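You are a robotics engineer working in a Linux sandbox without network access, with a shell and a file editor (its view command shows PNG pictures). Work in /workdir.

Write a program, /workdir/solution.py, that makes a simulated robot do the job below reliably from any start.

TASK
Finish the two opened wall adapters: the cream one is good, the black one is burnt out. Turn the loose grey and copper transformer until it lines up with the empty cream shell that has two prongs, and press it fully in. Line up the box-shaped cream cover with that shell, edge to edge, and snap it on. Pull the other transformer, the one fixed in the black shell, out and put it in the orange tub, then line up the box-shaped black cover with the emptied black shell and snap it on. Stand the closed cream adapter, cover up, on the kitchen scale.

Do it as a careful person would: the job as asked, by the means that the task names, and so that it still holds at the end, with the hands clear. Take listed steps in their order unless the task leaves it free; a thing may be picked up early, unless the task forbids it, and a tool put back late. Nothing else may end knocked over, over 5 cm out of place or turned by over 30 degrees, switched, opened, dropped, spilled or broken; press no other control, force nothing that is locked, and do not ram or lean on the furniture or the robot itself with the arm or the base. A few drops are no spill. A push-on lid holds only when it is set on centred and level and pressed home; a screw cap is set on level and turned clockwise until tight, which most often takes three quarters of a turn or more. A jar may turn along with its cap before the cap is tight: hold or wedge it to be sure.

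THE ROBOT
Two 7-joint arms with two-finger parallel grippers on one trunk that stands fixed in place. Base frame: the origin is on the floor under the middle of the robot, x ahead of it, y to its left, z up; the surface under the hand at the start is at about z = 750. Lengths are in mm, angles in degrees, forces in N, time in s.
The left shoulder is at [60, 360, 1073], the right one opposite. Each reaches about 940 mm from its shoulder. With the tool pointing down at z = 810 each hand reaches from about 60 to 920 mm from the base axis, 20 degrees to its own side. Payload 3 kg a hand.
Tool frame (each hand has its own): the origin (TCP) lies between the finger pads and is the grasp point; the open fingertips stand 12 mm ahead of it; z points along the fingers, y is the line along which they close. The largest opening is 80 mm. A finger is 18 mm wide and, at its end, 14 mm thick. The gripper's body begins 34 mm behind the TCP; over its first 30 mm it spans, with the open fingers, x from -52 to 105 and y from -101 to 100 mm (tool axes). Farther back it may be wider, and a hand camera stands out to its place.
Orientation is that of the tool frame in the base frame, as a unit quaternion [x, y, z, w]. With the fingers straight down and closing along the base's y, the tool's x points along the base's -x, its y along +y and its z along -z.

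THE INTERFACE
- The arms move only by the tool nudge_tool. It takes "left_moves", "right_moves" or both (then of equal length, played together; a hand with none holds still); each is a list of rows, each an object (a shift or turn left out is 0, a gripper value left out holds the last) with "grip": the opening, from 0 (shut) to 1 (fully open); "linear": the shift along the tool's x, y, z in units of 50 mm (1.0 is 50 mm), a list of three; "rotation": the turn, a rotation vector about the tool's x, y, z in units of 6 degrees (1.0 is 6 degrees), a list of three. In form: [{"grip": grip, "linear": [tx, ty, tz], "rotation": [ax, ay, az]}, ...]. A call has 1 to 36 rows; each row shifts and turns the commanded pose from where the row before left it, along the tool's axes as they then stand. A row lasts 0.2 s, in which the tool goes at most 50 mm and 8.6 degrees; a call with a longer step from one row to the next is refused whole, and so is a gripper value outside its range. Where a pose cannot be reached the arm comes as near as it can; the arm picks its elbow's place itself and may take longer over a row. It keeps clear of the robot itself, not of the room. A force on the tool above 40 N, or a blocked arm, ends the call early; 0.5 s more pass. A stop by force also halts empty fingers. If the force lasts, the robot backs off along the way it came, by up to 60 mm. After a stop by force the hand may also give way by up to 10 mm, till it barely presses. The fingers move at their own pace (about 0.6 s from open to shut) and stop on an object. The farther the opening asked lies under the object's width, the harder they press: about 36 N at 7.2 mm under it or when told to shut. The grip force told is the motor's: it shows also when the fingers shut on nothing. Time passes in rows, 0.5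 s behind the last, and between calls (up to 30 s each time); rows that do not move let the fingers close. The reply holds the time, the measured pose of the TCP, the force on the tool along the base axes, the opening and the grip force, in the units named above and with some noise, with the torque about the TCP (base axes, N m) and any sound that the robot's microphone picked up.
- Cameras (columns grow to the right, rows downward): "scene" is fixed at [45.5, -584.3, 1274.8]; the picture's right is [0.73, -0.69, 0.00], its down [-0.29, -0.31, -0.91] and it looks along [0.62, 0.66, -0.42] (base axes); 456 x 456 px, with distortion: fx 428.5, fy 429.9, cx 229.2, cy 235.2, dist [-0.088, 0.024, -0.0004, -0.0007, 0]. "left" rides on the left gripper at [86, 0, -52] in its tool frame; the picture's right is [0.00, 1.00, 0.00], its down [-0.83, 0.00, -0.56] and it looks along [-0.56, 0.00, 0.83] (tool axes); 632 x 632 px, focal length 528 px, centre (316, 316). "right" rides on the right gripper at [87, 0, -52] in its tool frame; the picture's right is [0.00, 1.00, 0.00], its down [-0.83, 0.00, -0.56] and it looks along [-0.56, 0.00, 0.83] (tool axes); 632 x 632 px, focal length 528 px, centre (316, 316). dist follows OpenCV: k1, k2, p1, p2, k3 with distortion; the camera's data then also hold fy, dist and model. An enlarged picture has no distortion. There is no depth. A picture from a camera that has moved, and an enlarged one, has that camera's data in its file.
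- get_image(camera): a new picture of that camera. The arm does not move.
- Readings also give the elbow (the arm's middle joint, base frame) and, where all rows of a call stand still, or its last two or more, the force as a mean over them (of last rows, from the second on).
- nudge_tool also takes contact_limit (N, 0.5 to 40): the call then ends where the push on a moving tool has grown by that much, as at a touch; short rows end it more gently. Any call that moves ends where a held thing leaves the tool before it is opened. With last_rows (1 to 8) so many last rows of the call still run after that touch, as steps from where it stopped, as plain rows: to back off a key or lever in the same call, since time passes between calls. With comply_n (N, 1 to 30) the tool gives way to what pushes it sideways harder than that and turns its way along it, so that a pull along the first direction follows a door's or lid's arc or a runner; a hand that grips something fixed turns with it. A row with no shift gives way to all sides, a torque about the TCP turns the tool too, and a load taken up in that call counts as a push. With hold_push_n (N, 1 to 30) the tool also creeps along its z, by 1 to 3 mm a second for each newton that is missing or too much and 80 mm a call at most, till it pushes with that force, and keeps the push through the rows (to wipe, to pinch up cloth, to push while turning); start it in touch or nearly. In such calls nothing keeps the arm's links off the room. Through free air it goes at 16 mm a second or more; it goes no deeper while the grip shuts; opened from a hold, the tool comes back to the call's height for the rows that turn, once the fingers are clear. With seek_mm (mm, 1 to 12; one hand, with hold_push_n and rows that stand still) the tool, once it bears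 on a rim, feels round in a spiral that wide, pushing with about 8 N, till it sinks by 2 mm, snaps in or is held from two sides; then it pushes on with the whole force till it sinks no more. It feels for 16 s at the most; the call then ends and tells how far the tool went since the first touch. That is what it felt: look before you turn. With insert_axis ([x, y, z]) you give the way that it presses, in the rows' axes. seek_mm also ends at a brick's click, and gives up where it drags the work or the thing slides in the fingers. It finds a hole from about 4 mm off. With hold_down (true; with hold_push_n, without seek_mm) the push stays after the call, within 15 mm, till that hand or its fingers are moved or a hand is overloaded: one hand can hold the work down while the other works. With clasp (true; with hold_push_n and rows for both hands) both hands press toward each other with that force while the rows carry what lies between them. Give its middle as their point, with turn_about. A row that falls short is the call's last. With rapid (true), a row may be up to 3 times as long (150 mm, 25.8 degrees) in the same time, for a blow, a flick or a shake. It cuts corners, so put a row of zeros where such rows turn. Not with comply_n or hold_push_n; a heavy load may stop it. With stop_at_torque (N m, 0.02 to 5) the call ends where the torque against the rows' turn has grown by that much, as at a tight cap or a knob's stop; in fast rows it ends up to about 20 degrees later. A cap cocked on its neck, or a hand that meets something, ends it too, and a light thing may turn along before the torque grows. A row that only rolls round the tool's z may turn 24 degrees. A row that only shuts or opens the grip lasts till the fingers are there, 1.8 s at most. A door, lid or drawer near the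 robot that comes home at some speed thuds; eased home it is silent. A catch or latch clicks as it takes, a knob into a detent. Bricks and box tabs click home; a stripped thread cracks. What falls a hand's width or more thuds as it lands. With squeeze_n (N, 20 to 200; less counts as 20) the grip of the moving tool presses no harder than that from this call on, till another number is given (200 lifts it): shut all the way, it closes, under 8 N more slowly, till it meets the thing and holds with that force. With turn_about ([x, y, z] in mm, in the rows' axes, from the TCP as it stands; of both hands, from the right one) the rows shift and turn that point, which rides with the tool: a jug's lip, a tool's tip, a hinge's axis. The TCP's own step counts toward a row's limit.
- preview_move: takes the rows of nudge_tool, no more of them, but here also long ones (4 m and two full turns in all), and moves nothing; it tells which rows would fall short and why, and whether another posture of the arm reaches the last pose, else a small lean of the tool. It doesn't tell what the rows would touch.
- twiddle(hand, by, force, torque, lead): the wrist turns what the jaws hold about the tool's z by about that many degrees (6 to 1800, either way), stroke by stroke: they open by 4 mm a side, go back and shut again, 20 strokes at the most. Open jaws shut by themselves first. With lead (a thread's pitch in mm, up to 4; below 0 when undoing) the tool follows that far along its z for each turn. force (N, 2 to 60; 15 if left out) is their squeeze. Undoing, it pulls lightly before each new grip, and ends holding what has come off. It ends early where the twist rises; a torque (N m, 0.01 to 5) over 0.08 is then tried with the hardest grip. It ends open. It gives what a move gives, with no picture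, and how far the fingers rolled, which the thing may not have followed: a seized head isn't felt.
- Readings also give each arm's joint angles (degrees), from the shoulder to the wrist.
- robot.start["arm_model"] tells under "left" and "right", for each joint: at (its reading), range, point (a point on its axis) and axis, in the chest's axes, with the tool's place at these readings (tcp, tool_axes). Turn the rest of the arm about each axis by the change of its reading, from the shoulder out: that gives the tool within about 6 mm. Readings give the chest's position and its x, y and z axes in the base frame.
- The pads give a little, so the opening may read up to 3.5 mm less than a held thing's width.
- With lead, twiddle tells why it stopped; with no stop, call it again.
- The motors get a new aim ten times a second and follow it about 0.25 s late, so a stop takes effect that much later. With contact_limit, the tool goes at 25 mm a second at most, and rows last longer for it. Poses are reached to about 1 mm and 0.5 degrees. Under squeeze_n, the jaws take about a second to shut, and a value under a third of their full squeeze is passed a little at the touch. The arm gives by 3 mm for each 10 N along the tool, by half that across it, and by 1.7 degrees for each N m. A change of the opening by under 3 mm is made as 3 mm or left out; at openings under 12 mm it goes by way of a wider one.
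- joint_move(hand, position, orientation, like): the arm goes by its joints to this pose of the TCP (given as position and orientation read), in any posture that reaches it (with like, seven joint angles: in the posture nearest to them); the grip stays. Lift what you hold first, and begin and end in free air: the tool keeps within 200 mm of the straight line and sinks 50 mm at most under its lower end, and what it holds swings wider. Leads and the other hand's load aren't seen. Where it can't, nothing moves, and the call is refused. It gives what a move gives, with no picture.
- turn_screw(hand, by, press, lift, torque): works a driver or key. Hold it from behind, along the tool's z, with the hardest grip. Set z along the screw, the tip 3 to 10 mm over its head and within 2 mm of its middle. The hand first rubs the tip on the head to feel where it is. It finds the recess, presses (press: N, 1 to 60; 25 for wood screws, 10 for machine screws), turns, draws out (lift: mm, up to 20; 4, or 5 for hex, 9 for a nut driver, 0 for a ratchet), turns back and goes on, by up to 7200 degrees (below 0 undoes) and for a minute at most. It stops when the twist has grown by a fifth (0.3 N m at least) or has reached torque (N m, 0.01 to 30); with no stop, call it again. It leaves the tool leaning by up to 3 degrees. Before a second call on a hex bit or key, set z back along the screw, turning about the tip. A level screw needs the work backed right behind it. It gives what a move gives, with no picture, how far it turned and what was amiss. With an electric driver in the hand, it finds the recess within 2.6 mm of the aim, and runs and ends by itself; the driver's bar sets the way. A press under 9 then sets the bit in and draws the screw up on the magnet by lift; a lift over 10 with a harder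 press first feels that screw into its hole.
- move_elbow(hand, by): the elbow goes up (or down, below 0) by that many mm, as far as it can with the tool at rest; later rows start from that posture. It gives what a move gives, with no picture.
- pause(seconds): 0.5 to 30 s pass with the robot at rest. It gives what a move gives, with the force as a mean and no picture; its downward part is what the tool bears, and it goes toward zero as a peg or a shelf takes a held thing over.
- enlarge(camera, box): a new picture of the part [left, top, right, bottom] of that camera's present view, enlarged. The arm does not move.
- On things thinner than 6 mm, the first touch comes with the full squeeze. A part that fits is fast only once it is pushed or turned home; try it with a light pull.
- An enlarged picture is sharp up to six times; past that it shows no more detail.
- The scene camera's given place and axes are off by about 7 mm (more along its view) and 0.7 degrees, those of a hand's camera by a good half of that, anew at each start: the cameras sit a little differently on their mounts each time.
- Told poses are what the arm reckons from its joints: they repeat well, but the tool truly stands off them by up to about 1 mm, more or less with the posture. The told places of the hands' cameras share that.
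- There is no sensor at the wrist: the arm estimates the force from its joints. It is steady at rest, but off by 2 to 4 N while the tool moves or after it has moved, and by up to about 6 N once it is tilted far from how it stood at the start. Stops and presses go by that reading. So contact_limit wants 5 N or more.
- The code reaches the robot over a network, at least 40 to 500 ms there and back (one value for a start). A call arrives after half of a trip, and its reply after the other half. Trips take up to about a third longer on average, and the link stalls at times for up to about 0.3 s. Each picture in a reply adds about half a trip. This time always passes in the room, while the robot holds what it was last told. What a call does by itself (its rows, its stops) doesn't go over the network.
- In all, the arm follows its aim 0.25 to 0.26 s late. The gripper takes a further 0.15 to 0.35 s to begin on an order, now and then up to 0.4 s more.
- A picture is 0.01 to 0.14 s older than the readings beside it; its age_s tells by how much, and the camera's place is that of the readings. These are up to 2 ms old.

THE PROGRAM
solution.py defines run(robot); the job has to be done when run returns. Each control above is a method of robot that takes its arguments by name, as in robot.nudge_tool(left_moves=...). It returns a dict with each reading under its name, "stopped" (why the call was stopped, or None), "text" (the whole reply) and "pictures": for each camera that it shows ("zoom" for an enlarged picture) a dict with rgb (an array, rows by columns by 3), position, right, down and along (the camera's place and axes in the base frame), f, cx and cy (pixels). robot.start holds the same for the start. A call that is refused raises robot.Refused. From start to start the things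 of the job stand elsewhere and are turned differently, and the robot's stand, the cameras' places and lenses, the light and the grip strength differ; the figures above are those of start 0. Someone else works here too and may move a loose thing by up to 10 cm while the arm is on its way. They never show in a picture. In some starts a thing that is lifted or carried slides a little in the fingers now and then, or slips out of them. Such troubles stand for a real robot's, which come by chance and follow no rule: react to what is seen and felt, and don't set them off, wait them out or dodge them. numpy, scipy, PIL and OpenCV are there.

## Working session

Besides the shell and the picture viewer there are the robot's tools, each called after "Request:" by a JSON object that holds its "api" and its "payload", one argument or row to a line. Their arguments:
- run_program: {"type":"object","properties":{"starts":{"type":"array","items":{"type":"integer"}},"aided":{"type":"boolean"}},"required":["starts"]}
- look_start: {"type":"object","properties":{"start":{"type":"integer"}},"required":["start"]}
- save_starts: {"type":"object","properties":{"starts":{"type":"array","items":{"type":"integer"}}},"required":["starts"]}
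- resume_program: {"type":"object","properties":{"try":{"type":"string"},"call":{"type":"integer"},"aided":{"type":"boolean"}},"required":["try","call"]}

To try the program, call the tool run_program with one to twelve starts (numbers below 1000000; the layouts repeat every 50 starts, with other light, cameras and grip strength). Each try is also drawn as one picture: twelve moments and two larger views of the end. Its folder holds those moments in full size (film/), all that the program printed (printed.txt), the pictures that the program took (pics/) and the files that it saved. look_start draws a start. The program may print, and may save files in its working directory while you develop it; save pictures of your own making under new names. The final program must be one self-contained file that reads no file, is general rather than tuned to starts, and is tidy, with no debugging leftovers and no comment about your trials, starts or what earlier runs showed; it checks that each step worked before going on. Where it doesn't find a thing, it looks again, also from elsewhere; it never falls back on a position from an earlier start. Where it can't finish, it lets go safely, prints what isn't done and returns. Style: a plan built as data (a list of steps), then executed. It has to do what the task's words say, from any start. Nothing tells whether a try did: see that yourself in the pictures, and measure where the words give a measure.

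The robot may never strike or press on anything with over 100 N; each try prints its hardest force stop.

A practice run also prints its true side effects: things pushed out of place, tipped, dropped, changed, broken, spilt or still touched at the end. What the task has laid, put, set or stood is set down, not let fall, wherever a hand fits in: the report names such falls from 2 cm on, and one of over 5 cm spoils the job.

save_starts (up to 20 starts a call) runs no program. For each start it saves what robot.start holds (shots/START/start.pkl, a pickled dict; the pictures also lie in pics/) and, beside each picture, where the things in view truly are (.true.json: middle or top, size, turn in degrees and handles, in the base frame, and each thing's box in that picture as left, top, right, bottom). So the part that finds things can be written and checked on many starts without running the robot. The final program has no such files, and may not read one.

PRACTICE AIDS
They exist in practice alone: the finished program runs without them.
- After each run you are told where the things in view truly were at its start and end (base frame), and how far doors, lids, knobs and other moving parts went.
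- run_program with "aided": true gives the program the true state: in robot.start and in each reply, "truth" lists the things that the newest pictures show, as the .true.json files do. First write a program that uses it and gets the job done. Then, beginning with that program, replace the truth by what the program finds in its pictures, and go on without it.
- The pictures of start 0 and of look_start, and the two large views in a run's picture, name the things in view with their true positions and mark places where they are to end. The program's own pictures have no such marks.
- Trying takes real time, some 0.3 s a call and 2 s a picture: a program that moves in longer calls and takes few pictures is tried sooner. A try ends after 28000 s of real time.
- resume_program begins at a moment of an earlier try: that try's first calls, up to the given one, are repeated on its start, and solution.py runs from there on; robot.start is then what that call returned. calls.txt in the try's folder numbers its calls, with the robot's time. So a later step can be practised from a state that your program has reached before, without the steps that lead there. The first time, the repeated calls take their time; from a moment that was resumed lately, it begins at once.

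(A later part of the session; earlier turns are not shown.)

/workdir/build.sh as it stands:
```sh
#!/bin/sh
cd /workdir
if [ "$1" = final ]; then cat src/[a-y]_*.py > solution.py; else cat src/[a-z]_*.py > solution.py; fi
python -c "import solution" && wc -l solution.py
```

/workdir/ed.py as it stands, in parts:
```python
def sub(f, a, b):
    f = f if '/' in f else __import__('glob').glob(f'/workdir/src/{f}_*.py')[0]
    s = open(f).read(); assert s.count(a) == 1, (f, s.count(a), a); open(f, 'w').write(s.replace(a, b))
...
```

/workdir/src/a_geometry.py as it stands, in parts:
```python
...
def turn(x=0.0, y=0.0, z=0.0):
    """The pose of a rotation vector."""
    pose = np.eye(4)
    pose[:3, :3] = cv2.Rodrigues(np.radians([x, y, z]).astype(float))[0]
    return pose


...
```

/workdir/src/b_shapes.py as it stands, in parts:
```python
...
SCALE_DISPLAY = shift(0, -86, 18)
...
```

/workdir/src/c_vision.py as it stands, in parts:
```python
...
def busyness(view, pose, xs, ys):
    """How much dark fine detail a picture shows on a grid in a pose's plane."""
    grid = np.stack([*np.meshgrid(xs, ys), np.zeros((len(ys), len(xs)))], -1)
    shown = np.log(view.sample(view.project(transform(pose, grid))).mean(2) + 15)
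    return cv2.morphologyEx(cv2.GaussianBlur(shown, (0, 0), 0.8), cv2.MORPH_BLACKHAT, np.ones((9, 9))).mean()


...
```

```bash
cd /workdir && cat src/e_bench.py src/g_job.py
```

```text
# ---------------------------------------------------------------------------------------- bench

@dataclass(eq=False)
class Grasp:
    hold: np.ndarray   # the tool's pose in the thing's frame
    width: float       # between the shut fingers
    opening: float     # on the way in and out


def from_above(height, width, opening):
    return [Grasp(shift(z=height) @ pointing_down(yaw, tilt), width, opening)
            for yaw in (90, -90) for tilt in (0, -15, 15, -30, 30)]


@functools.cache
def from_all_round(shape):
    """Grasps across each of a shape's axes, from every side."""
    points = np.array([edge[0] for solid in shape.solids for edge in solid.edge_pieces(3)])
    grasps = []
    for side in (turn(z=90), turn(z=-90), turn(x=90), turn(x=-90), turn(), turn(z=180)):
        for angle in range(0, 360, 10):
            hold = shift(*shape.middle) @ side @ turn(y=angle)
            x, y, z = transform(invert(hold), points).T
            depth = min(0.0, z.min() + 18)
            between = y[(np.abs(x) < 10) & (z < depth + 12)]
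            width = np.ptp(between) if len(between) else 0
            if 25 < width < 64:
                grasps.append(Grasp(hold @ shift(0, between.min() + width / 2, depth), width, width + 16))
    return grasps


@dataclass(eq=False)
class Thing:
    name: str
    shape: Shape
    enough: float              # the least score at which a match is believed
    upright_grasps: list = ()
    pose: np.ndarray = None
    home: np.ndarray = None    # its pose when it was first gripped
    astray: bool = False       # it has to be looked for before a hand goes near
    propped: bool = False      # it does not lie flat, so its height and lean are uncertain
    parts: tuple = ()          # the part, base and seat that it was snapped together from

    @property
    def loose(self):
        return bool(self.upright_grasps)

    @property
    def tipped(self):
        return lean(self.pose) > 12

    @property
    def grasps(self):
        return from_all_round(self.shape) if self.tipped else self.upright_grasps

    @property
    def rest(self):
        """Its pose at the origin, lying flat on the side that is down."""
        return self.shape.rests[self.shape.side_down(self.pose)]


def new_thing(name):
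    kinds = {
        "tub": (TUB, 0.62),
        "scale": (SCALE, 0.62),
        "loose transformer": (TRANSFORMER, 0.62, from_above(39, 44, 58)),
        "burnt transformer": (TRANSFORMER, 0.62, from_above(39, 44, 58)),
        "cream cover": (CREAM_COVER, 0.76, from_above(20, 59.5, 72)),
        "black cover": (BLACK_COVER, 0.58, from_above(20, 59.5, 72)),
        "cream shell": (CREAM_SHELL, 0.72, from_above(17, 62, 76)),
        "black shell": (BLACK_SHELL, 0.40, from_above(17, 62, 76)),
        "open cream adapter": (OPEN_CREAM_ADAPTER, 0.65, from_above(42, 44, 58)),
        "open black adapter": (OPEN_BLACK_ADAPTER, 0.60, from_above(42, 44, 58)),
        "cream adapter": (CREAM_ADAPTER, 0.65, from_above(41, 59.5, 72)),
        "black adapter": (BLACK_ADAPTER, 0.55, from_above(41, 59.5, 72))}
    return Thing(name, *kinds[name])


@dataclass
class Goal:
    """Where a thing may be set down: (cost, pose) pairs in a base thing's frame, or in the robot's.

    Until it is almost there, the thing is lowered beside its place by the lead-in.
    """
    places: list
    base: Thing = None
    lead_in: tuple = (0.0, 0.0)

    def poses(self):
        frame = self.base.pose if self.base else np.eye(4)
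        return [(cost, frame @ place) for cost, place in self.places]


CELL = 2.0
MAP_X, MAP_Y = np.arange(100, 1100, CELL), np.arange(-700, 700, CELL)
CLUTTER_HEIGHT = 32.0


def cells(points):
    """The (column, row) of the bench's maps under each point."""
    index = np.rint((points[:, :2] - [MAP_X[0], MAP_Y[0]]) / CELL).astype(np.int32)
    return np.clip(index, 0, [len(MAP_X) - 1, len(MAP_Y) - 1]).astype(np.int32)


def under(grid, points):
    columns, rows = cells(points).T
    return grid[rows, columns]


def widened(grid, margin):
    size = 2 * int(margin / CELL) + 1
    return cv2.dilate(grid, cv2.getStructuringElement(cv2.MORPH_ELLIPSE, (size, size)))


def depth_in(heights, points):
    """How far the deepest of some points lies under a height map; negative if all are over it."""
    return (under(heights, points) - points[:, 2]).max()


class Bench:
    """What is known to lie on the table: the job's things, and a map of the other clutter."""

    def __init__(self):
        self.things = {}
        self.clutter = np.zeros((len(MAP_Y), len(MAP_X)), np.uint8)
        self.work_area = None

    def add(self, name, pose):
        thing = self.things[name] = new_thing(name)
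        thing.pose = pose
        return thing

    def join(self, name, part, base, seat):
        """From now on a part and its base are one thing."""
        whole = self.add(name, base.pose)
        whole.home, whole.parts = base.home, (part, base, seat)
        del self.things[part.name], self.things[base.name]

    def split(self, whole, part, base, seat):
        """From now on a thing is a part and its base, each on its own."""
        del self.things[whole.name]
        part.pose, base.pose, base.home = whole.pose @ seat, whole.pose, whole.home
        self.things.update({part.name: part, base.name: base})

    def others(self, *things):
        return [(thing.shape, thing.pose) for thing in self.things.values() if thing not in things and not thing.astray]

    def note_clutter(self, view):
        """Mark the fine bright detail that none of the job's things explains."""
        fixed = [thing for thing in self.things.values() if not thing.loose]
        shown, seen = view.plan_view(MAP_X, MAP_Y, TABLE + 12, CELL, self.others(*fixed))
        seen = cv2.erode(seen.astype(np.uint8), np.ones((5, 5))) > 0
        detail = cv2.morphologyEx(np.log(shown + 15), cv2.MORPH_TOPHAT, np.ones((5, 5))).max(2) > 0.2
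        rows, columns = np.nonzero(detail)
        spots = np.column_stack([MAP_X[columns], MAP_Y[rows], np.full(len(rows), TABLE + 12)])
        for aside in ((4, 4, 0), (4, -4, 0), (-4, 4, 0), (-4, -4, 0)):
            behind = cast(view.origin, spots + aside - view.origin, self.others())[0] < 0.99
            detail[rows[behind], columns[behind]] = False
        busy = cv2.GaussianBlur(detail.astype(np.float32), (0, 0), 2.5) > 0.1
        self.clutter[seen] = busy[seen]

    def heights(self, *without):
        """The height map of the known things."""
        heights = np.full(self.clutter.shape, TABLE, np.float32)
        for shape, pose in self.others(*without):
            layer = np.zeros_like(heights)
            for solid in sorted(shape.solids, key=lambda s: transform(pose, s.corners)[:, 2].max()):
                corners = transform(pose, solid.corners)
                cv2.fillConvexPoly(layer, cv2.convexHull(cells(corners)), corners[:, 2].max())
                hollow = transform(pose, solid.cavity.corners) if solid.cavity else corners
                if hollow[:, 2].max() > corners[:, 2].max():
                    cv2.fillConvexPoly(layer, cv2.convexHull(cells(hollow)), hollow[:, 2].min())
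            heights = np.maximum(heights, layer)
        return heights

    def settled(self, thing, pose):
        """The pose in which a thing would lie flat on whatever is under it."""
        rest = thing.shape.rests[thing.shape.side_down(pose)]
        middle = transform(pose, thing.shape.middle)
        flat = about(middle, levelling(pose[:3, :3] @ rest[2, :3])) @ pose
        return shift(z=under(self.heights(thing), middle[None])[0] + rest[2, 3] - flat[2, 3]) @ flat

    def is_another(self, thing, pose):
        """Whether a match at this pose only repeats another loose thing."""
        middle, top = transform(pose, thing.shape.middle), transform(pose, thing.shape.corners)[:, 2].max()
        return any(np.linalg.norm(middle[:2] - other.pose[:2, 3]) < 15
                   and top < transform(other.pose, other.shape.corners)[:, 2].max() + 7
                   for other in self.things.values() if other is not thing and other.loose and not other.astray)

    def room(self, thing):
        """How far each cell is from the nearest clutter or other thing."""
        free = (self.heights(thing) <= TABLE) & (self.clutter == 0)
        return cv2.distanceTransform(free.astype(np.uint8), cv2.DIST_L2, 5) * CELL

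    def open_spots(self, thing):
        """Points of the work area where a thing has room at any turn: (cost, point), the best first."""
        points = np.array([(x, y, TABLE) for x in MAP_X[90::15] for y in MAP_Y[::15]])
        outside = np.array([-cv2.pointPolygonTest(self.work_area, point[:2], True) for point in points])
        spare = under(self.room(thing), points) - np.linalg.norm(thing.shape.corners[:, :2], axis=1).max()
        costs = (np.maximum(0, 50 - spare) + np.maximum(0, outside - 20)) / 25
        costs += np.linalg.norm(points[:, :2] - thing.pose[:2, 3], axis=1) / 200
        return [(costs[i], points[i]) for i in costs.argsort() if spare[i] > 8 and outside[i] < 70]


# ------------------------------------------------------------------------------------------ job

def identify(views, names, others):
    """Share the best matches out among the named things, so that no two claim the same object."""
    matches = sorted([(match, row) for row, thing in enumerate(map(new_thing, names))
                      for match in search(views, thing.shape, shift(z=TABLE), others)
                      if match.worth() >= thing.enough], key=lambda pair: -pair[0].worth())
    sites, claims = [], {}
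    for match, row in matches:
        column = next((i for i, site in enumerate(sites) if within(site, match.pose, 40, 181)), len(sites))
        sites[column:column + 1] = sites[column:column + 1] or [match.pose]
        claims.setdefault((row, column), match)
    scores = np.zeros((len(names), len(sites)))
    for key, match in claims.items():
        scores[key] = match.worth()
    return {names[row]: claims[row, column].pose
            for row, column in zip(*linear_sum_assignment(scores, maximize=True)) if (row, column) in claims}


def find_things(worker, groups):
    """Find each group of things in turn in pictures of the whole bench."""
    bench = worker.bench
    bench.things.clear()
    worker.survey_views = list(worker.survey())
    for names in groups:
        found = identify([view for _, view in worker.survey_views], names, bench.others())
        for name in names:
            if name not in found:
                raise Trouble(f"the {name} is not to be seen")
            bench.add(name, found[name])


def map_bench(worker):
    """With the cameras checked, measure the things again in the first pictures, and map the clutter."""
    bench = worker.bench
    for hand, view in worker.survey_views:
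        view.remount(hand.mount)
    for thing in bench.things.values():
        matches = [examine_both_ways(view, thing.shape, thing.pose, bench.others(thing), ranges=(12.0, 12.0, 5.0))
                   for _, view in worker.survey_views]
        best = max(matches, key=Match.worth)
        if best.score > thing.enough and best.visible > 0.5:
            thing.pose = best.pose
    for _, view in worker.survey_views:
        bench.note_clutter(view)
    loose = [thing.pose[:2, 3] for thing in bench.things.values() if thing.loose]
    bench.work_area = cv2.convexHull(np.array(loose, np.float32))


# Distance, wrist roll, tilt and sideways shift of the views that check a camera.
STANDS = [(170, -70, 0, 0), (300, -10, 25, -105), (300, -10, 25, 105), (230, 50, -10, 0), (160, 110, 10, 0),
          (220, 170, 20, 0)]


def check_camera(worker, hand, thing):
    """Learn how a hand's camera sits on its mount, from all round one thing."""
    hand, thing = getattr(worker.arms, hand), worker.bench.things[thing]
    hand.mount = np.eye(4)
    worker.find(thing)
    point = thing.pose[:3, 3] + [0, 0, 25]
    poses = [hand.facing(point, *stand) @ shift(y=aside) for *stand, aside in STANDS]
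    views = [worker.view_from(hand, pose) for pose in poses if hand.strain(pose) < 6]
    mount, pose, misfit = calibrated(views, thing.shape, thing.pose, worker.bench.others(thing))
    if misfit > 1.0 or not within(mount, np.eye(4), 18, 3):
        raise Trouble(f"the pictures of the {thing.name} do not agree")
    hand.mount, thing.pose = mount, pose


def snap_on(worker, part, base, seat, lead_in, whole):
    """Set a part on its seat, check that it lies true, and press it until it snaps."""
    bench = worker.bench

    def snapped():
        return "snap" in worker.arms.sounds

    if whole not in bench.things:
        part, base = bench.things[part], bench.things[base]
        if not snapped():
            part, base = worker.standing(part.name), worker.standing(base.name)
            worker.carry(part, Goal([(0, seat)], base, lead_in))
            if not within(part.pose, base.pose @ seat, 4.5, 3.5):
                raise Trouble(f"the {part.name} does not lie true on the {base.name}")
            miss = (base.pose @ seat - part.pose)[:2, 3]
            worker.press(part, miss * (np.linalg.norm(miss) > 1.3), snapped)
        if not snapped():
            part.astray = True
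            raise Trouble(f"the {part.name} did not snap home")
        bench.join(whole, part, base, seat)
    worker.find(bench.things[whole])


HOLDING = Grasp(shift(0, -14, 17) @ pointing_down(90, -28), 62, 80)   # both in the open adapter's frame
PULLING = Grasp(shift(0, 10, 39) @ pointing_down(90, 55), 45, 64)
OFF_SEAT = shift(2, -7)


def pulling_costs(worker, adapter, poses):
    """How hard it is, at each pose of the adapter, for one hand to hold its shell while the other pulls."""
    cost = worker.judge(adapter)
    return [sum(cost(hand, pose @ grasp.hold, grasp.opening)
                for hand, grasp in zip(worker.arms.hands, (HOLDING, PULLING))) for pose in poses]


def pulling_places(worker, adapter):
    spots = [(0, adapter.pose[:3, 3])] + [(2 + extra, point) for extra, point in worker.bench.open_spots(adapter)]
    places = [(extra + abs(yaw + 55) / 30, shift(*point[:2], TABLE) @ turn(z=yaw))
              for extra, point in spots for yaw in range(-55, 0, 15)]
    costs = pulling_costs(worker, adapter, [pose for _, pose in places])
    return [(extra + cost, pose) for (extra, pose), cost in zip(places, costs) if cost < np.inf]


def pull_apart(worker, adapter):
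    """Hold the shell down with one hand, pull the transformer out of its seat, and rest it beside that."""
    holder, puller = worker.arms.hands
    if not worker.close_on(holder, adapter, HOLDING):
        raise Trouble(f"the {adapter.name} has moved")
    standing = adapter.pose
    try:
        if not worker.close_on(puller, adapter, PULLING):
            raise Trouble(f"the {adapter.name} has moved")
        unloaded, slack = holder.force[2], puller.force[2]
        holder.move(shift(z=-4) @ holder.pose, touch=30)
        for _ in range(20):
            if "pop" in worker.arms.sounds or slack - puller.force[2] > 33:
                break
            if holder.force[2] - unloaded < 29:
                holder.move(shift(z=-1) @ holder.pose, touch=30)
            puller.move(shift(z=1.2) @ puller.pose, touch=30)
        if "pop" not in worker.arms.sounds:
            raise Trouble("the transformer did not come loose")
        beside = standing @ OFF_SEAT @ puller.hold
        puller.move(shift(z=6) @ beside, touch=15)
        puller.move(shift(z=-6) @ beside, pace=2, touch=6)
    finally:
        for hand in (puller, holder):
            if hand.load:
                worker.withdraw(hand)
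        adapter.pose = standing


def pull_out(worker, whole, part, base):
    """Stand the open adapter where both hands reach it, and pull its transformer loose."""
    bench = worker.bench
    if whole in bench.things:
        adapter = bench.things[whole]
        if "pop" not in worker.arms.sounds:
            worker.find(adapter)
            worker.standing(whole)
            if not (-60 < heading(adapter.pose) < 0 and pulling_costs(worker, adapter, [adapter.pose])[0] < 16):
                worker.carry(adapter, Goal(pulling_places(worker, adapter)))
            pull_apart(worker, adapter)
        bench.split(adapter, new_thing(part), new_thing(base), OFF_SEAT @ TRANSFORMER_SEAT)
    worker.find(bench.things[part])


def put_in_tub(worker, thing, tub):
    """Set a thing on a free part of the tub's floor."""
    bench = worker.bench
    thing, tub = bench.things[thing], bench.things[tub]

    def inside():
        x, y, z = transform(invert(tub.pose) @ thing.pose, thing.shape.middle)
        return abs(x) < 70 and abs(y) < 87 and z < 50

    if thing.astray:
        worker.find(thing)
    bench.note_clutter(worker.find(tub))
    graspable = worker.way_costs(thing, [(0, thing.pose)], worker.ways(thing)).min() < np.inf
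    if graspable or not inside():
        footprint = np.array(list(itertools.product(range(-36, 37, 4), range(-36, 37, 4), [0])), float)
        spots = [shift(x, y, TUB_FLOOR) for x in (-30, -15, 0, 15, 30) for y in (-45, -22, 0, 22, 45)]
        costs = [80 * under(bench.clutter, transform(tub.pose @ spot, footprint)).mean()
                 + np.linalg.norm(spot[:2, 3]) / 40 for spot in spots]
        worker.carry(thing, Goal([(cost, spot @ turn(z=yaw) @ thing.rest) for cost, spot in zip(costs, spots)
                                  for yaw in range(0, 360, 90)], tub))
        worker.find(tub)
    if not inside():
        raise Trouble(f"the {thing.name} is not in the {tub.name}")


def put_back(worker, thing):
    """Return a thing to where it stood before it was worked on."""
    thing = worker.standing(thing)
    if not within(thing.pose, thing.home, 20, 12):
        worker.carry(thing, Goal([(0, thing.home)]))
    if not within(thing.pose, thing.home, 20, 12):
        raise Trouble(f"the {thing.name} is not back in its place")


def weigh(worker, thing, scale):
    """Stand a thing on the middle of the scale's pan, away from the end that shows the figures."""
    thing, scale = worker.standing(thing), worker.bench.things[scale]

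    def on_pan():
        view = worker.find(scale)
        scale.pose = max(scale.pose, scale.pose @ turn(z=180), key=lambda pose: busyness(
            view, pose @ SCALE_DISPLAY, np.arange(-25, 26), np.arange(-10, 11)))
        return not thing.tipped and within(thing.pose, scale.pose @ SCALE_PAN, 20, 181)

    if not on_pan():
        worker.carry(thing, Goal([(0, SCALE_PAN @ turn(z=yaw)) for yaw in range(0, 360, 15)], scale))
        if not on_pan():
            raise Trouble(f"the {thing.name} is not on the middle of the {scale.name}")


def clear_hands(worker):
    for hand in worker.arms.hands:
        worker.rest(hand)


@dataclass(frozen=True)
class Step:
    words: str
    action: object
    arguments: dict = field(default_factory=dict)


PLAN = [
    Step("find the things", find_things, dict(groups=[
        ["tub", "scale", "open black adapter", "loose transformer", "cream cover", "cream shell"], ["black cover"]])),
    Step("check the left camera", check_camera, dict(hand="left", thing="black cover")),
    Step("check the right camera", check_camera, dict(hand="right", thing="cream cover")),
    Step("map the bench", map_bench),
    Step("press the loose transformer into the cream shell", snap_on,
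         dict(part="loose transformer", base="cream shell", seat=TRANSFORMER_SEAT, lead_in=(1.8, -2.5), whole="open cream adapter")),
    Step("snap the cream cover on", snap_on,
         dict(part="cream cover", base="open cream adapter", seat=COVER_SEAT, lead_in=(-1.5, 1.0), whole="cream adapter")),
    Step("pull the transformer out of the black shell", pull_out,
         dict(whole="open black adapter", part="burnt transformer", base="black shell")),
    Step("put that transformer in the orange tub", put_in_tub, dict(thing="burnt transformer", tub="tub")),
    Step("snap the black cover on", snap_on,
         dict(part="black cover", base="black shell", seat=COVER_SEAT, lead_in=(0, 0), whole="black adapter")),
    Step("stand the black adapter as it stood", put_back, dict(thing="black adapter")),
    Step("stand the cream adapter on the scale", weigh, dict(thing="cream adapter", scale="scale")),
    Step("take the hands away", clear_hands),
]
ATTEMPTS = 8


def perform(worker, step):
    """Try one step; gives the steps that have to be done in its stead, none if it has worked."""
    try:
        worker.free_hands()
        step.action(worker, **step.arguments)
        remaining = []
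    except Trouble as trouble:
        print(f"Trouble ({step.words}): {trouble}.")
        remaining = [step]
    broken = worker.note_breakup()
    if broken:
        remaining = [earlier for earlier in PLAN if earlier.arguments.get("whole") == broken] + [step]
    if remaining != [step]:
        worker.arms.sounds = ""
    return remaining


def let_go(worker):
    """Lower anything still held until it rests, release it, and take the hands away."""
    for hand in worker.arms.hands:
        try:
            if hand.load:
                worker.let_down(hand)
            if hand.cramped:
                hand.unwind()
            worker.rest(hand)
        except Trouble as trouble:
            print(f"Trouble (let go): {trouble}.")


def run(robot):
    worker, pending, tries = Worker(robot), list(PLAN), Counter()
    while pending and tries[pending[0].words] < ATTEMPTS:
        tries[pending[0].words] += 1
        pending[:1] = perform(worker, pending[0])
    if pending:
        let_go(worker)
        print("Not done: " + "; ".join(step.words for step in pending) + ".")
    else:
        print("All steps are done.")
```

```bash
cd /workdir && cat src/f_worker.py
```

```text
# ------------------------------------------------------------------------------------- handling

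HOVER = 65.0   # the hand looks at a thing from this far behind its grasp
SURVEY = [(430, 400, 30), (430, 140, 30), (600, 130, 15), (590, 390, 15)]   # camera x, y and tilt
SURVEY_SHIFTS = [shift(), shift(40, 70) @ turn(z=20), shift(20, -70) @ turn(z=-20)]
SLIDES = list(itertools.product((0, -8, 8), (0, -8, 8), (0, -14, 14)))   # along the tool's x and z, and about its y


class Worker:
    """Looks for things, picks them up, sets them down and presses them."""

    def __init__(self, robot):
        self.arms = Arms(robot)
        self.bench = Bench()
        self.survey_shifts = itertools.cycle(SURVEY_SHIFTS)
        self.survey_views = []
        self.last_gripped = None

    # Moving about

    def travel(self, hand, goal):
        """Move to a pose over the top of everything, after the other hand has made way."""
        other = self.arms.other(hand)
        if not other.load and goal is not hand.rest:
            self.rest(other)
        points = gripper_frame(80)
        floor = TABLE + CLUTTER_HEIGHT * np.maximum(self.bench.clutter, not hand.load)
        if hand.load:
            outline = box_frame(list(zip(hand.load.shape.low, hand.load.shape.high)))
            points = np.vstack([gripper_frame(round(hand.opening)), transform(invert(hand.hold), outline)])
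        heights = widened(np.maximum(self.bench.heights(hand.load), floor).astype(np.float32), 12) + 18
        path = hand.path(goal, 15)
        lifts = np.array([depth_in(heights, transform(pose, points)) for pose in path])
        level = max(pose[2, 3] + lift for pose, lift in zip(path, lifts)) if lifts.max() > 0 else TABLE
        if level > hand.pose[2, 3] + 2:
            hand.move(shift(z=level - hand.pose[2, 3]) @ hand.pose)
        drop = max(0.0, level - goal[2, 3])
        hand.move(shift(z=drop) @ goal)
        if drop > 2 and hand.move(goal, touch=10):
            hand.move(shift(z=drop) @ goal)
            raise Trouble("the hand met something on its way down")

    def rest(self, hand):
        if not within(hand.pose, hand.rest, 30, 10):
            self.travel(hand, hand.rest)

    def view_from(self, hand, pose):
        if not hand.load and hand.opening < 79:
            hand.set_opening(80)
        self.travel(hand, pose)
        return hand.look()

    # Finding things

    def survey(self):
        """Pictures of the whole bench, one after another, from other places than the last time."""
        aside = next(self.survey_shifts)
        for hand in self.arms.hands:
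            for x, y, tilt in SURVEY:
                camera = shift(x, -hand.side * y, TABLE + 450) @ aside @ pointing_down(0, tilt)
                yield hand, self.view_from(hand, camera @ shift(*-hand.lens[:3, 3]))

    def overlooks(self, thing, distance):
        """Pictures from above a thing's last place, one after another and from different sides."""
        hands = [hand for hand in self.arms.hands if hand.load] or self.arms.hands
        point = [*thing.pose[:2, 3], TABLE + 20]
        options = [(hand.strain(pose) + ((tilt - 30) / 25) ** 2 + abs(roll - hand.roll(hand.pose)) / 300, hand, pose)
                   for hand in hands for roll in range(-60, 181, 30) for tilt in (30, 15, 0)
                   for pose in [hand.facing(point, distance, roll, tilt)]]
        for _ in range(2):
            cost, hand, pose = min(options, key=lambda option: option[0], default=(np.inf, None, None))
            if cost == np.inf:
                return
            yield self.view_from(hand, pose)
            options = [option for option in options if apart(option[2], pose)[1] > 80]

    def recognise(self, view, thing):
        """Find a thing in a picture, at its last pose or standing near it; tells whether it is there."""
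        others = self.bench.others(thing)
        freedoms = ALL_FREEDOMS if thing.propped else ON_TABLE
        match = examine_both_ways(view, thing.shape, thing.pose, others, doubt=0.03, fine=freedoms)
        if match.visible < 0.25 or match.score < thing.enough - 0.1:
            match = None
        if not (thing.tipped or thing.propped) and (not match or match.score < thing.enough + 0.1):
            for lead in search([view], thing.shape, shift(z=TABLE), others)[:1]:
                found = examine(view, thing.shape, lead.pose, others)
                if (lead.worth() > thing.enough and within(found.pose, thing.pose, 140, 181)
                        and (not match or found.score > match.score + 0.03)):
                    match = found
        if match:
            thing.pose = match.pose
        return bool(match)

    def recognise_anyhow(self, views, thing):
        """Find a thing that may lie anywhere and on any side; tells whether it is there."""
        shape, others = thing.shape, self.bench.others(thing)
        leads = [lead for rest in shape.rests[:None if thing.loose else 1]
                 for lead in search(views, shape, shift(z=TABLE) @ rest, others, masked=False)]
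        leads += [examine(view, shape, pose, others, fine=LEVEL, ranges=(10.0, 10.0, 10.0))
                  for view in views for pose in (thing.pose, self.bench.settled(thing, thing.pose))]
        leads = sorted([lead for lead in leads if not self.bench.is_another(thing, lead.pose)], key=Match.worth)
        matches = [explore(shape, lead, others) for lead in leads[-4:]]
        match = max(matches, key=Match.worth, default=None)
        if not match or match.worth() < thing.enough - 0.05:
            return False
        flat = examine(match.view, shape, self.bench.settled(thing, match.pose), others)
        thing.propped = flat.score < match.score - 0.05
        thing.pose = match.pose if thing.propped else flat.pose
        return True

    def adjust(self, view, thing):
        """Follow a small shift of a thing that may be half hidden."""
        match = examine(view, thing.shape, thing.pose, self.bench.others(thing), ranges=(3.0, 3.0, 3.0))
        if match.score > thing.enough:
            thing.pose = match.pose

    def find(self, thing):
        """Look for a thing from above its last place and then all over; gives the picture that shows it."""
        views = []
        for view in self.overlooks(thing, 360):
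            if not thing.astray and self.recognise(view, thing):
                return view
            views.append(view)
        thing.astray = True
        if not any(hand.load for hand in self.arms.hands):
            for view, other in itertools.product(views[:1], self.bench.things.values()):
                if other.loose and not other.astray and within(other.pose, thing.pose, 170, 181):
                    self.recognise(view, other)
            for pictures in (views, (view for _, view in self.survey())):
                if self.recognise_anyhow(list(pictures), thing):
                    for view in self.overlooks(thing, 170 if thing.loose else 360):
                        if self.recognise_anyhow([view], thing):
                            thing.astray = False
                            return view
        raise Trouble(f"the {thing.name} is not to be seen")

    def check_load(self, hand, view):
        """Measure how the held thing sits in the fingers; the more it seems to have slid, the more proof it takes."""
        thing = hand.load
        others, middle = self.bench.others(thing), transform(thing.pose, thing.shape.middle)
        freedoms = np.kron(np.eye(2), hand.pose[:3, :3].T)
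        sliding, unpitched = freedoms[[0, 2, 4]], freedoms[[0, 1, 2, 3, 5]]

        def worth(match):
            distance, angle = apart(match.pose, thing.pose)
            return match.score - distance / 200 - angle / 100

        matches = [examine(view, thing.shape, thing.pose, others, coarse=sliding, fine=unpitched, ranges=(2, 2, 0.1))]
        if matches[0].score < thing.enough + 0.1:
            matches += [examine(view, thing.shape, about(middle, twist(slide @ sliding)) @ thing.pose, others,
                                coarse=sliding, fine=freedoms, ranges=(5, 5, 8)) for slide in SLIDES]
        match = max(matches, key=worth)
        if worth(match) > thing.enough - 0.1:
            thing.pose, hand.hold = match.pose, invert(match.pose) @ hand.pose

    # Choosing grasps and places

    def judge(self, thing):
        """A function that gives the cost of putting a hand's gripper at a pose by this thing."""
        heights = widened(self.bench.heights(thing), 4)

        def cost(hand, tool, opening):
            if lean(tool) < 110:
                return np.inf
            strain = max(hand.strain(tool), hand.strain(tool @ shift(z=-HOVER)))
            if strain == np.inf:
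                return strain
            points = transform(tool, gripper_frame(round(opening)))
            if max(depth_in(heights, points - step * tool[:3, 2]) for step in (0, 25)) > -2:
                return np.inf
            cluttered = under(self.bench.clutter, points[points[:, 2] < TABLE + CLUTTER_HEIGHT]).any()
            return strain + 3 * cluttered + ((180 - lean(tool)) / 20) ** 2

        return cost

    def ways(self, thing):
        return list(itertools.product(self.arms.hands, thing.grasps))

    def way_costs(self, thing, places, ways):
        """For each (cost, pose) of a thing and each (hand, grasp), the cost of holding it there that way."""
        cost = self.judge(thing)
        return np.array([[extra + cost(hand, pose @ grasp.hold, grasp.opening) for hand, grasp in ways]
                         for extra, pose in places]).reshape(len(places), len(ways))

    def open_places(self, thing, rest):
        """Places on the table for a thing lying on one of its sides."""
        return [(cost, shift(*point) @ turn(z=yaw) @ rest)
                for cost, point in self.bench.open_spots(thing)[:10 if thing.tipped else 30]
                for yaw in range(0, 360, 30)]

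    def stopovers(self, thing, goal):
        """Places on the table from which a new grasp gets a thing to its goal."""
        ways = self.ways(thing)
        onward = self.way_costs(thing, goal.poses(), ways).min(0, initial=np.inf)
        places = self.open_places(thing, thing.rest)
        costs = self.way_costs(thing, places, list(itertools.compress(ways, onward < np.inf)))
        costs = (costs + onward[onward < np.inf]).min(1, initial=np.inf)
        return Goal([(cost, pose) for cost, (_, pose) in zip(costs, places) if cost < np.inf])

    def best_place(self, hand, goal):
        """The place of a goal to which the hand gets its load most easily, or None."""
        cost = self.judge(hand.load)
        options = [(extra + cost(hand, place @ hand.hold, hand.grasp.opening) + hand.effort(place @ hand.hold), place)
                   for extra, place in goal.poses()]
        total, place = min(options, key=lambda option: option[0], default=(np.inf, None))
        return place if total < np.inf else None

    # Picking up and setting down

    def close_on(self, hand, thing, grasp):
        """Look at a thing, go in and shut the fingers on it; False if it lies elsewhere than thought."""
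        expected, hand.grasp, self.last_gripped = thing.pose, grasp, thing
        self.travel(hand, expected @ grasp.hold @ shift(z=-HOVER))
        hand.set_opening(grasp.opening)
        hidden = self.arms.other(hand).load is not thing and not self.recognise(hand.look(), thing)
        if hidden:
            self.find(thing)
        if not within(thing.pose, expected, 10, 8):
            return False
        tool = thing.pose @ grasp.hold
        if hidden:
            self.travel(hand, tool @ shift(z=-HOVER))
            hand.set_opening(grasp.opening)
        hand.move(tool @ shift(z=-35))
        blocked = hand.move(tool, touch=8)
        if not blocked:
            hand.set_opening(0)
        if blocked or abs(hand.opening - grasp.width) > 6:
            self.withdraw(hand)
            thing.astray = self.arms.other(hand).load is not thing
            raise Trouble(f"the fingers did not get hold of the {thing.name}")
        missed = (invert(tool) @ hand.pose)[:3, 3]
        hand.load, hand.hold = thing, grasp.hold @ shift(missed[0], 0, missed[2])
        thing.pose, thing.propped = hand.pose @ invert(hand.hold), False
        if thing.home is None:
            thing.home = thing.pose
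        return True

    def withdraw(self, hand):
        """Open the fingers and back away along them."""
        hand.load = None
        hand.set_opening(hand.grasp.opening)
        hand.move(hand.pose @ shift(z=-HOVER), pace=20)

    def take(self, thing, goal):
        """Grip a thing in the way that best suits its goal; gives the hand, or None to plan anew."""
        ways = self.ways(thing)
        here = self.way_costs(thing, [(0, thing.pose)], ways)[0]
        ways, here = list(itertools.compress(ways, here < np.inf)), here[here < np.inf]
        if not ways:
            self.drag_free(thing)
            return None
        total = here + self.way_costs(thing, goal.poses(), ways).min(0, initial=np.inf)
        if total.min() == np.inf:
            total = here + self.way_costs(thing, self.stopovers(thing, goal).places, ways).min(0, initial=np.inf)
        if total.min() == np.inf:
            thing.astray = True
            raise Trouble(f"no way was found to get the {thing.name} to its place")
        hand, grasp = ways[total.argmin()]
        return hand if self.close_on(hand, thing, grasp) else None

    def line_up(self, hand, goal):
        """Bring the held thing just over the best place of a goal, by sight; gives that place or None."""
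        sighted = not (goal.base and goal.base.loose)
        for _ in range(7):
            place = self.best_place(hand, goal)
            if place is None:
                return None
            tool = place @ hand.hold
            self.travel(hand, shift(z=38) @ tool if sighted else shift(z=60) @ tool @ shift(x=-22))
            view = hand.look()
            self.check_load(hand, view)
            if sighted:
                if within(place @ hand.hold, tool, 4, 4):
                    return place
            else:
                expected = goal.base.pose
                if not self.recognise(view, goal.base):
                    self.find(goal.base)
                sighted = within(goal.base.pose, expected, 10, 8)
        raise Trouble(f"the {hand.load.name} could not be lined up")

    def lower(self, hand, place, lead_in):
        """Lower the held thing by feel; tells whether it has come to rest at the height of its place."""
        tool, beside = place @ hand.hold, place @ shift(*lead_in) @ hand.hold
        hand.move(shift(z=hand.pose[2, 3] - tool[2, 3]) @ beside)
        touched = (hand.move(shift(z=7) @ beside, touch=7) or hand.move(shift(z=5) @ tool, touch=7)
                   or hand.move(shift(z=-10) @ tool, pace=2, touch=6))
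        return touched and abs(hand.load.pose[2, 3] - place[2, 3]) < 8

    def put(self, hand, goal):
        """Set the held thing down at a goal and look at it there; False if this grasp cannot."""
        thing = hand.load
        for _ in range(3):
            place = self.line_up(hand, goal)
            if place is None:
                return False
            if self.lower(hand, place, goal.lead_in):
                self.withdraw(hand)
                thing.pose = place
                view = hand.look()
                if not self.recognise(view, thing):
                    self.find(thing)
                elif goal.base and goal.base.loose:
                    self.adjust(view, goal.base)
                return True
            hand.move(shift(z=35) @ hand.pose)
        raise Trouble(f"the {thing.name} does not come to rest at the right height")

    def carry(self, thing, goal):
        """Get a thing to a goal, by way of the table where one grasp does not do."""
        for _ in range(6):
            hand = next((hand for hand in self.arms.hands if hand.load is thing), None) or self.take(thing, goal)
            if hand is None:
                continue
            if self.put(hand, goal):
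                return
            if not self.put(hand, self.stopovers(thing, goal)):
                break
        raise Trouble(f"the {thing.name} could not be brought to its place")

    def standing(self, name):
        """The named thing, after it has been found and stood up again if it had fallen."""
        thing = self.bench.things[name]
        if thing.astray:
            self.find(thing)
        upright, on_end = thing.shape.rests[:2]
        for _ in range(4):
            if not thing.tipped:
                return thing
            places = self.open_places(thing, upright)
            if thing.shape.side_down(thing.pose) > 2:
                places += [(cost + 5, pose) for cost, pose in self.open_places(thing, on_end)]
            self.carry(thing, Goal(places))
        raise Trouble(f"the {name} could not be stood up")

    def let_down(self, hand):
        """Lower the held thing where it is until it rests on something, and release it."""
        thing = hand.load
        gap = transform(thing.pose, thing.shape.corners)[:, 2].min() - TABLE
        hand.move(shift(z=-gap - 15) @ hand.pose, pace=4, touch=6)
        self.withdraw(hand)
        thing.astray = True

    def free_hands(self):
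        """Set down whatever is held, and get each arm out of a cramped posture."""
        for hand in self.arms.hands:
            if hand.cramped:
                hand.unwind()
            try:
                if hand.load:
                    self.put(hand, Goal(self.open_places(hand.load, hand.load.rest)))
            finally:
                if hand.load:
                    self.let_down(hand)

    def note_breakup(self):
        """If the thing last gripped was heard to come apart, treat its parts singly again; gives its name."""
        whole = self.last_gripped
        if not (whole and whole.parts and "pop" in self.arms.sounds):
            return None
        part, base, seat = whole.parts
        self.bench.split(whole, part, base, seat)
        part.astray = base.astray = True
        for hand in self.arms.hands:
            if hand.load is whole:
                hand.load, hand.hold, part.astray = part, invert(seat) @ hand.hold, False
        self.last_gripped = None
        return whole.name

    # Working with shut fingers

    def touch_top(self, thing):
        """Rest the shut fingertips on the middle of a thing; gives the hand and its force reading before."""
        cost = self.judge(thing)
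        top = shift(*transform(thing.pose, thing.shape.middle)[:2],
                    transform(thing.pose, thing.shape.corners)[:, 2].max() + 12.5)
        tools = [top @ pointing_down(heading(thing.pose) + yaw) for yaw in range(0, 360, 90)]
        options = [(cost(hand, tool, 0) + apart(hand.pose, tool)[1] / 90 + apart(hand.pose, tool)[0] / 200, hand, tool)
                   for hand in self.arms.hands for tool in tools]
        total, hand, tool = min(options, key=lambda option: option[0])
        if total == np.inf:
            raise Trouble(f"the top of the {thing.name} is out of reach")
        self.travel(hand, shift(z=25) @ tool)
        hand.set_opening(0)
        hand.move(shift(z=8) @ tool)
        unloaded = hand.force
        if not hand.move(shift(z=-8) @ tool, pace=2, touch=6) or abs(hand.pose[2, 3] - tool[2, 3]) > 4:
            hand.move(shift(z=HOVER) @ tool)
            thing.astray = True
            raise Trouble(f"the top of the {thing.name} was not felt where it should be")
        return hand, unloaded

    def press(self, thing, slide, snapped):
        """Slide a thing a little by its top and press it down, harder and harder, until it has snapped home.

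        The arm is steered against its drift under the load. At full force it feels round in a small circle.
        """
        hand, unloaded = self.touch_top(thing)
        spot = hand.pose[:2, 3] + slide
        stages = [(spot, force) for force in (7, 7, 11, 15, 19, 23, 27, 30, 32, 32)]
        stages += [(spot + 2.5 * np.array([np.cos(a), np.sin(a)]), 32) for a in np.arange(9) * np.pi / 4]
        for aim, force in stages:
            if snapped() and force > 15:
                break
            felt = hand.force - unloaded
            step = [*aim - hand.pose[:2, 3] + felt[:2] / 4, max((felt[2] - force) / 2.8, -4)]
            hand.move(shift(*step) @ hand.pose, touch=30)
        hand.move(shift(z=HOVER) @ hand.pose)

    def drag_free(self, thing):
        """Slide a thing that the fingers cannot get round into the open, by its top."""
        room = self.bench.room(thing)
        outline = transform(thing.pose, box_frame(list(zip(thing.shape.low, thing.shape.high))))
        ways = [length * np.array([np.cos(a), np.sin(a), 0]) for length in (50, 90) for a in np.arange(16) * np.pi / 8]
        ways = [way for way in ways if all(under(room, outline + f * way).min() > 2 for f in (0.3, 0.6, 1))]
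        inside = [cv2.pointPolygonTest(self.bench.work_area, thing.pose[:2, 3] + way[:2], True) for way in ways]
        places = [((np.linalg.norm(way) - depth) / 50, shift(*0.8 * way) @ thing.pose)
                  for way, depth in zip(ways, inside)]
        costs = self.way_costs(thing, places, self.ways(thing)).min(1, initial=np.inf)
        if costs.min(initial=np.inf) == np.inf:
            raise Trouble(f"the fingers cannot get round the {thing.name}")
        way = ways[costs.argmin()]
        hand, _ = self.touch_top(thing)
        hand.move(shift(*way) @ hand.pose, pace=6)
        hand.move(shift(z=HOVER) @ hand.pose)
        thing.pose = shift(*way) @ thing.pose
        self.find(thing)
```

```bash
cd /workdir && cat src/z_dev.py lg.sh mv.sh ed.py; ./build.sh; ls; ls runs | tail -20
```

```text
# ================================ development hooks (not in the final program)
import pickle as _pk, time as _tm, traceback as _tb, builtins as _bi
_log = None; _S = dict(n=0, pic=0, truth=None, W=None, t=0)
def L(*a):
    _bi.print('[%d]' % _S['n'], *a, file=_log, flush=True)
def _f(p):
    return '(%.1f %.1f %.1f y%.1f l%.1f)' % (*p[:3, 3], heading(p), min(lean(p), 180 - lean(p)))
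def _truth_pose(thing):
    n = thing.name; o = []
    for x in _S['truth'] or []:
        if 'centre' not in x or 'yaw' not in x: continue
        P = shift(*x['centre']) @ turn(z=x['yaw'])
        if 'transformer' in n and x['name'] == 'adapter transformer': o.append((P @ shift(3, -8, -19), x['tilt']))
        elif 'cover' in n and x['name'] == 'adapter cover': o.append((P @ shift(z=-15), x['tilt']))
        elif ('shell' in n or 'adapter' in n) and x['name'] == 'wall adapter': o.append((P @ shift(8, -6.5, -11), x['tilt']))
        elif n == 'tub' and x['name'] == 'copper tub': o.append((P @ shift(z=-32), x['tilt']))
        elif n == 'scale' and x['name'] == 'kitchen scale': o.append((P @ shift(z=-9), x['tilt']))
    if not o: return ''
    if thing.tipped:
        m = transform(thing.pose, thing.shape.middle)
        return 'TRUE ' + str([(x['centre'], x['yaw'], x['tilt']) for x in _S['truth'] if 'adapter' in x['name'] and 'centre' in x and np.linalg.norm(m - x['centre']) < 40]) + ' mid %s' % m.round(1)
    P, t = min(o, key=lambda q: apart(q[0], thing.pose)[0]); e = invert(P) @ thing.pose
    return 'ERR(%.1f %.1f %.1f y%.1f) tilt%s' % (*e[:3, 3], heading(e), t)
_call = Arms.call
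def call(self, control, **kw):
    r = _call(self, control, **kw); _S['n'] += 1
    if control == 'get_image': _S['truth'] = r.get('truth')
    else:
        _S['t'] = r.get('time')
        ex = [l[:170] for l in r['text'].split('\n') if not l.startswith(('left_', 'right_', 'time', 'chest')) and 'joints allow' not in l and 'so far' not in l]
        h = self.left if 'left_moves' in kw else self.right; rows = kw.get(h.name + '_moves', [])
        L('   ', h.name[0], len(rows), kw.get('contact_limit', ''), _f(h.pose), 'F', h.force.round(1).tolist(), 'w', h.opening, 'j7', r[h.name + '_joint angles'][6], ex or '')
    return r
Arms.call = call
_look = Hand.look
def look(self):
    v = _look(self); _S['pic'] += 1; v.number = _S['pic']
    _pk.dump(dict(rgb=v.rgb.astype(np.uint8), focal=v.focal, centre=v.centre, told=v.told, tool=v.tool, opening=v.opening, mount=self.mount, truth=_S['truth'], hand=self.name,
                  things={n: t.pose for n, t in _S['W'].bench.things.items()}, load=self.load and self.load.name), open('v%03d.pkl' % v.number, 'wb'))
    L('  look', self.name, 'v%03d' % v.number)
    return v
Hand.look = look
_examine = examine; _scores = []
def examine(*a, **k):
    m = _examine(*a, **k); _scores.append('%.2f/%.1f' % (m.score, m.visible)); return m
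_rec = Worker.recognise
def recognise(self, view, thing, *a, **k):
    _scores.clear(); t = _tm.time(); before = thing.pose; ok = _rec(self, view, thing, *a, **k)
    L('  REC v%03d' % view.number, thing.name, ok, _f(thing.pose), 'moved %.1f %.1f' % apart(before, thing.pose), _truth_pose(thing), ' '.join(_scores[:12]), '%.1fs' % (_tm.time() - t)); return ok
Worker.recognise = recognise
_any = Worker.recognise_anyhow
def recognise_anyhow(self, views, thing):
    _scores.clear(); t = _tm.time(); ok = _any(self, views, thing)
    L('  ANY', [v.number for v in views], thing.name, ok, _f(thing.pose), 'side', thing.shape.side_down(thing.pose), 'lean %.0f' % lean(thing.pose), 'propped', thing.propped, _truth_pose(thing), ' '.join(sorted(_scores)[::-1][:5]), 'flat', _scores[-1:], '%.1fs' % (_tm.time() - t)); return ok
Worker.recognise_anyhow = recognise_anyhow
_chk = Worker.check_load
def check_load(self, hand, view):
    _scores.clear(); before = hand.load.pose; thing = hand.load
    try: return _chk(self, hand, view)
    finally:
        e = invert(before) @ thing.pose
        L('  LOAD v%03d' % view.number, thing.name, 'change', e[:3, 3].round(1), rotation_vector(e).round(1), _truth_pose(thing), ' '.join(_scores[:12]))
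Worker.check_load = check_load
_cal = calibrated
def calibrated(*a):
    r = _cal(*a); L('  CAL', len(a[0]), r[0][:3, 3].round(1), rotation_vector(r[0]).round(2), _f(r[1]), 'misfit %.2f' % r[2]); return r
_ident = identify
def identify(*a):
    t = _tm.time(); r = _ident(*a); L('  IDENT', {n: _f(p) for n, p in r.items()}, '%.1fs' % (_tm.time() - t)); return r
def print(*a):
    L('PRINT', *a); _bi.print(*a)
_perform = perform
def perform(worker, step):
    _S['W'] = worker; L('STEP', step.words, 't', _S['t'], 'cpu %.0f' % _tm.process_time())
    _pk.dump(worker.bench.clutter, open('clutter.pkl', 'wb'))
    return _perform(worker, step)
_run = run
def run(robot):
    global _log
    _log = open('log.txt', 'w'); t = _tm.time()
    try: _run(robot)
    except Exception:
        L(_tb.format_exc()); raise
    _bi.print('calls', _S['n'], 'pics', _S['pic'], 'robot s', _S['t'], 'real s', round(_tm.time() - t))
#!/bin/sh
# log without the motion lines
grep -v '^\[[0-9]*\]     \|  look ' /workdir/runs/$1*/log.txt | cut -c1-${2:-190}
#!/bin/sh
awk -F'[][]' -v a=$2 -v b=$3 '$2>=a && $2<=b' /workdir/runs/$1*/log.txt | sed 's/stopped in row \([0-9]*\) ([a-z]* hand)/STOP\1/; s/the force on the tool changed by as much as was asked; the commanded pose now lies on the row.s line, as far [a-z ]*/touch/' | cut -c1-${4:-170}
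def sub(f, a, b):
    f = f if '/' in f else __import__('glob').glob(f'/workdir/src/{f}_*.py')[0]
    s = open(f).read(); assert s.count(a) == 1, (f, s.count(a), a); open(f, 'w').write(s.replace(a, b))
def between(f, a, b, new):
    """Replace from the start of a up to the start of b."""
    f = __import__('glob').glob(f'/workdir/src/{f}_*.py')[0]
    s = open(f).read(); assert s.count(a) == 1, (f, s.count(a), a)
    i = s.index(a); j = s.index(b, i + 1) if b else len(s)
    open(f, 'w').write(s[:i] + new + s[j:])
1781 solution.py
__pycache__
ba.pkl
ba.py
build.sh
devlib.py
e1.py
e2.py
ed.py
geo.py
lay.py
lg.sh
mode.txt
mont.py
mv.sh
my
p1.py
p2.py
p3.py
pics
probe_head.py
runs
shots
solution.py
src
src_v1
src_v2
start0
t1.py
t10.py
t11.py
t12.py
t13.py
t14.py
t15.py
t16.py
t17.py
t18.py
t19.py
t2.py
t3.py
t4.py
t5.py
t6.py
t7.py
t8.py
t9.py
vis.py
vt.py
023_start8
024_start1
025_start1
026_start10
026_start12
026_start14
026_start16
026_start19
026_start26
026_start32
026_start33
026_start39
026_start4
026_start6
026_start9
027_start33
028_start33
029_start33
030_start16
031_start16
```

```bash
cd /workdir && python - <<'E'
from ed import *
sub('g','''        scale.pose = max(scale.pose, scale.pose @ turn(z=180), key=lambda pose: busyness(
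            view, pose @ SCALE_DISPLAY, np.arange(-25, 26), np.arange(-10, 11)))
''','''        here, opposite = (busyness(view, scale.pose @ turn(z=yaw) @ SCALE_DISPLAY, range(-25, 26), range(-10, 11))
                          for yaw in (0, 180))
        if opposite > here + 0.04:
            scale.pose = scale.pose @ turn(z=180)
''')
E
./build.sh; cp -r src src_v3
```

```text
1783 solution.py
```

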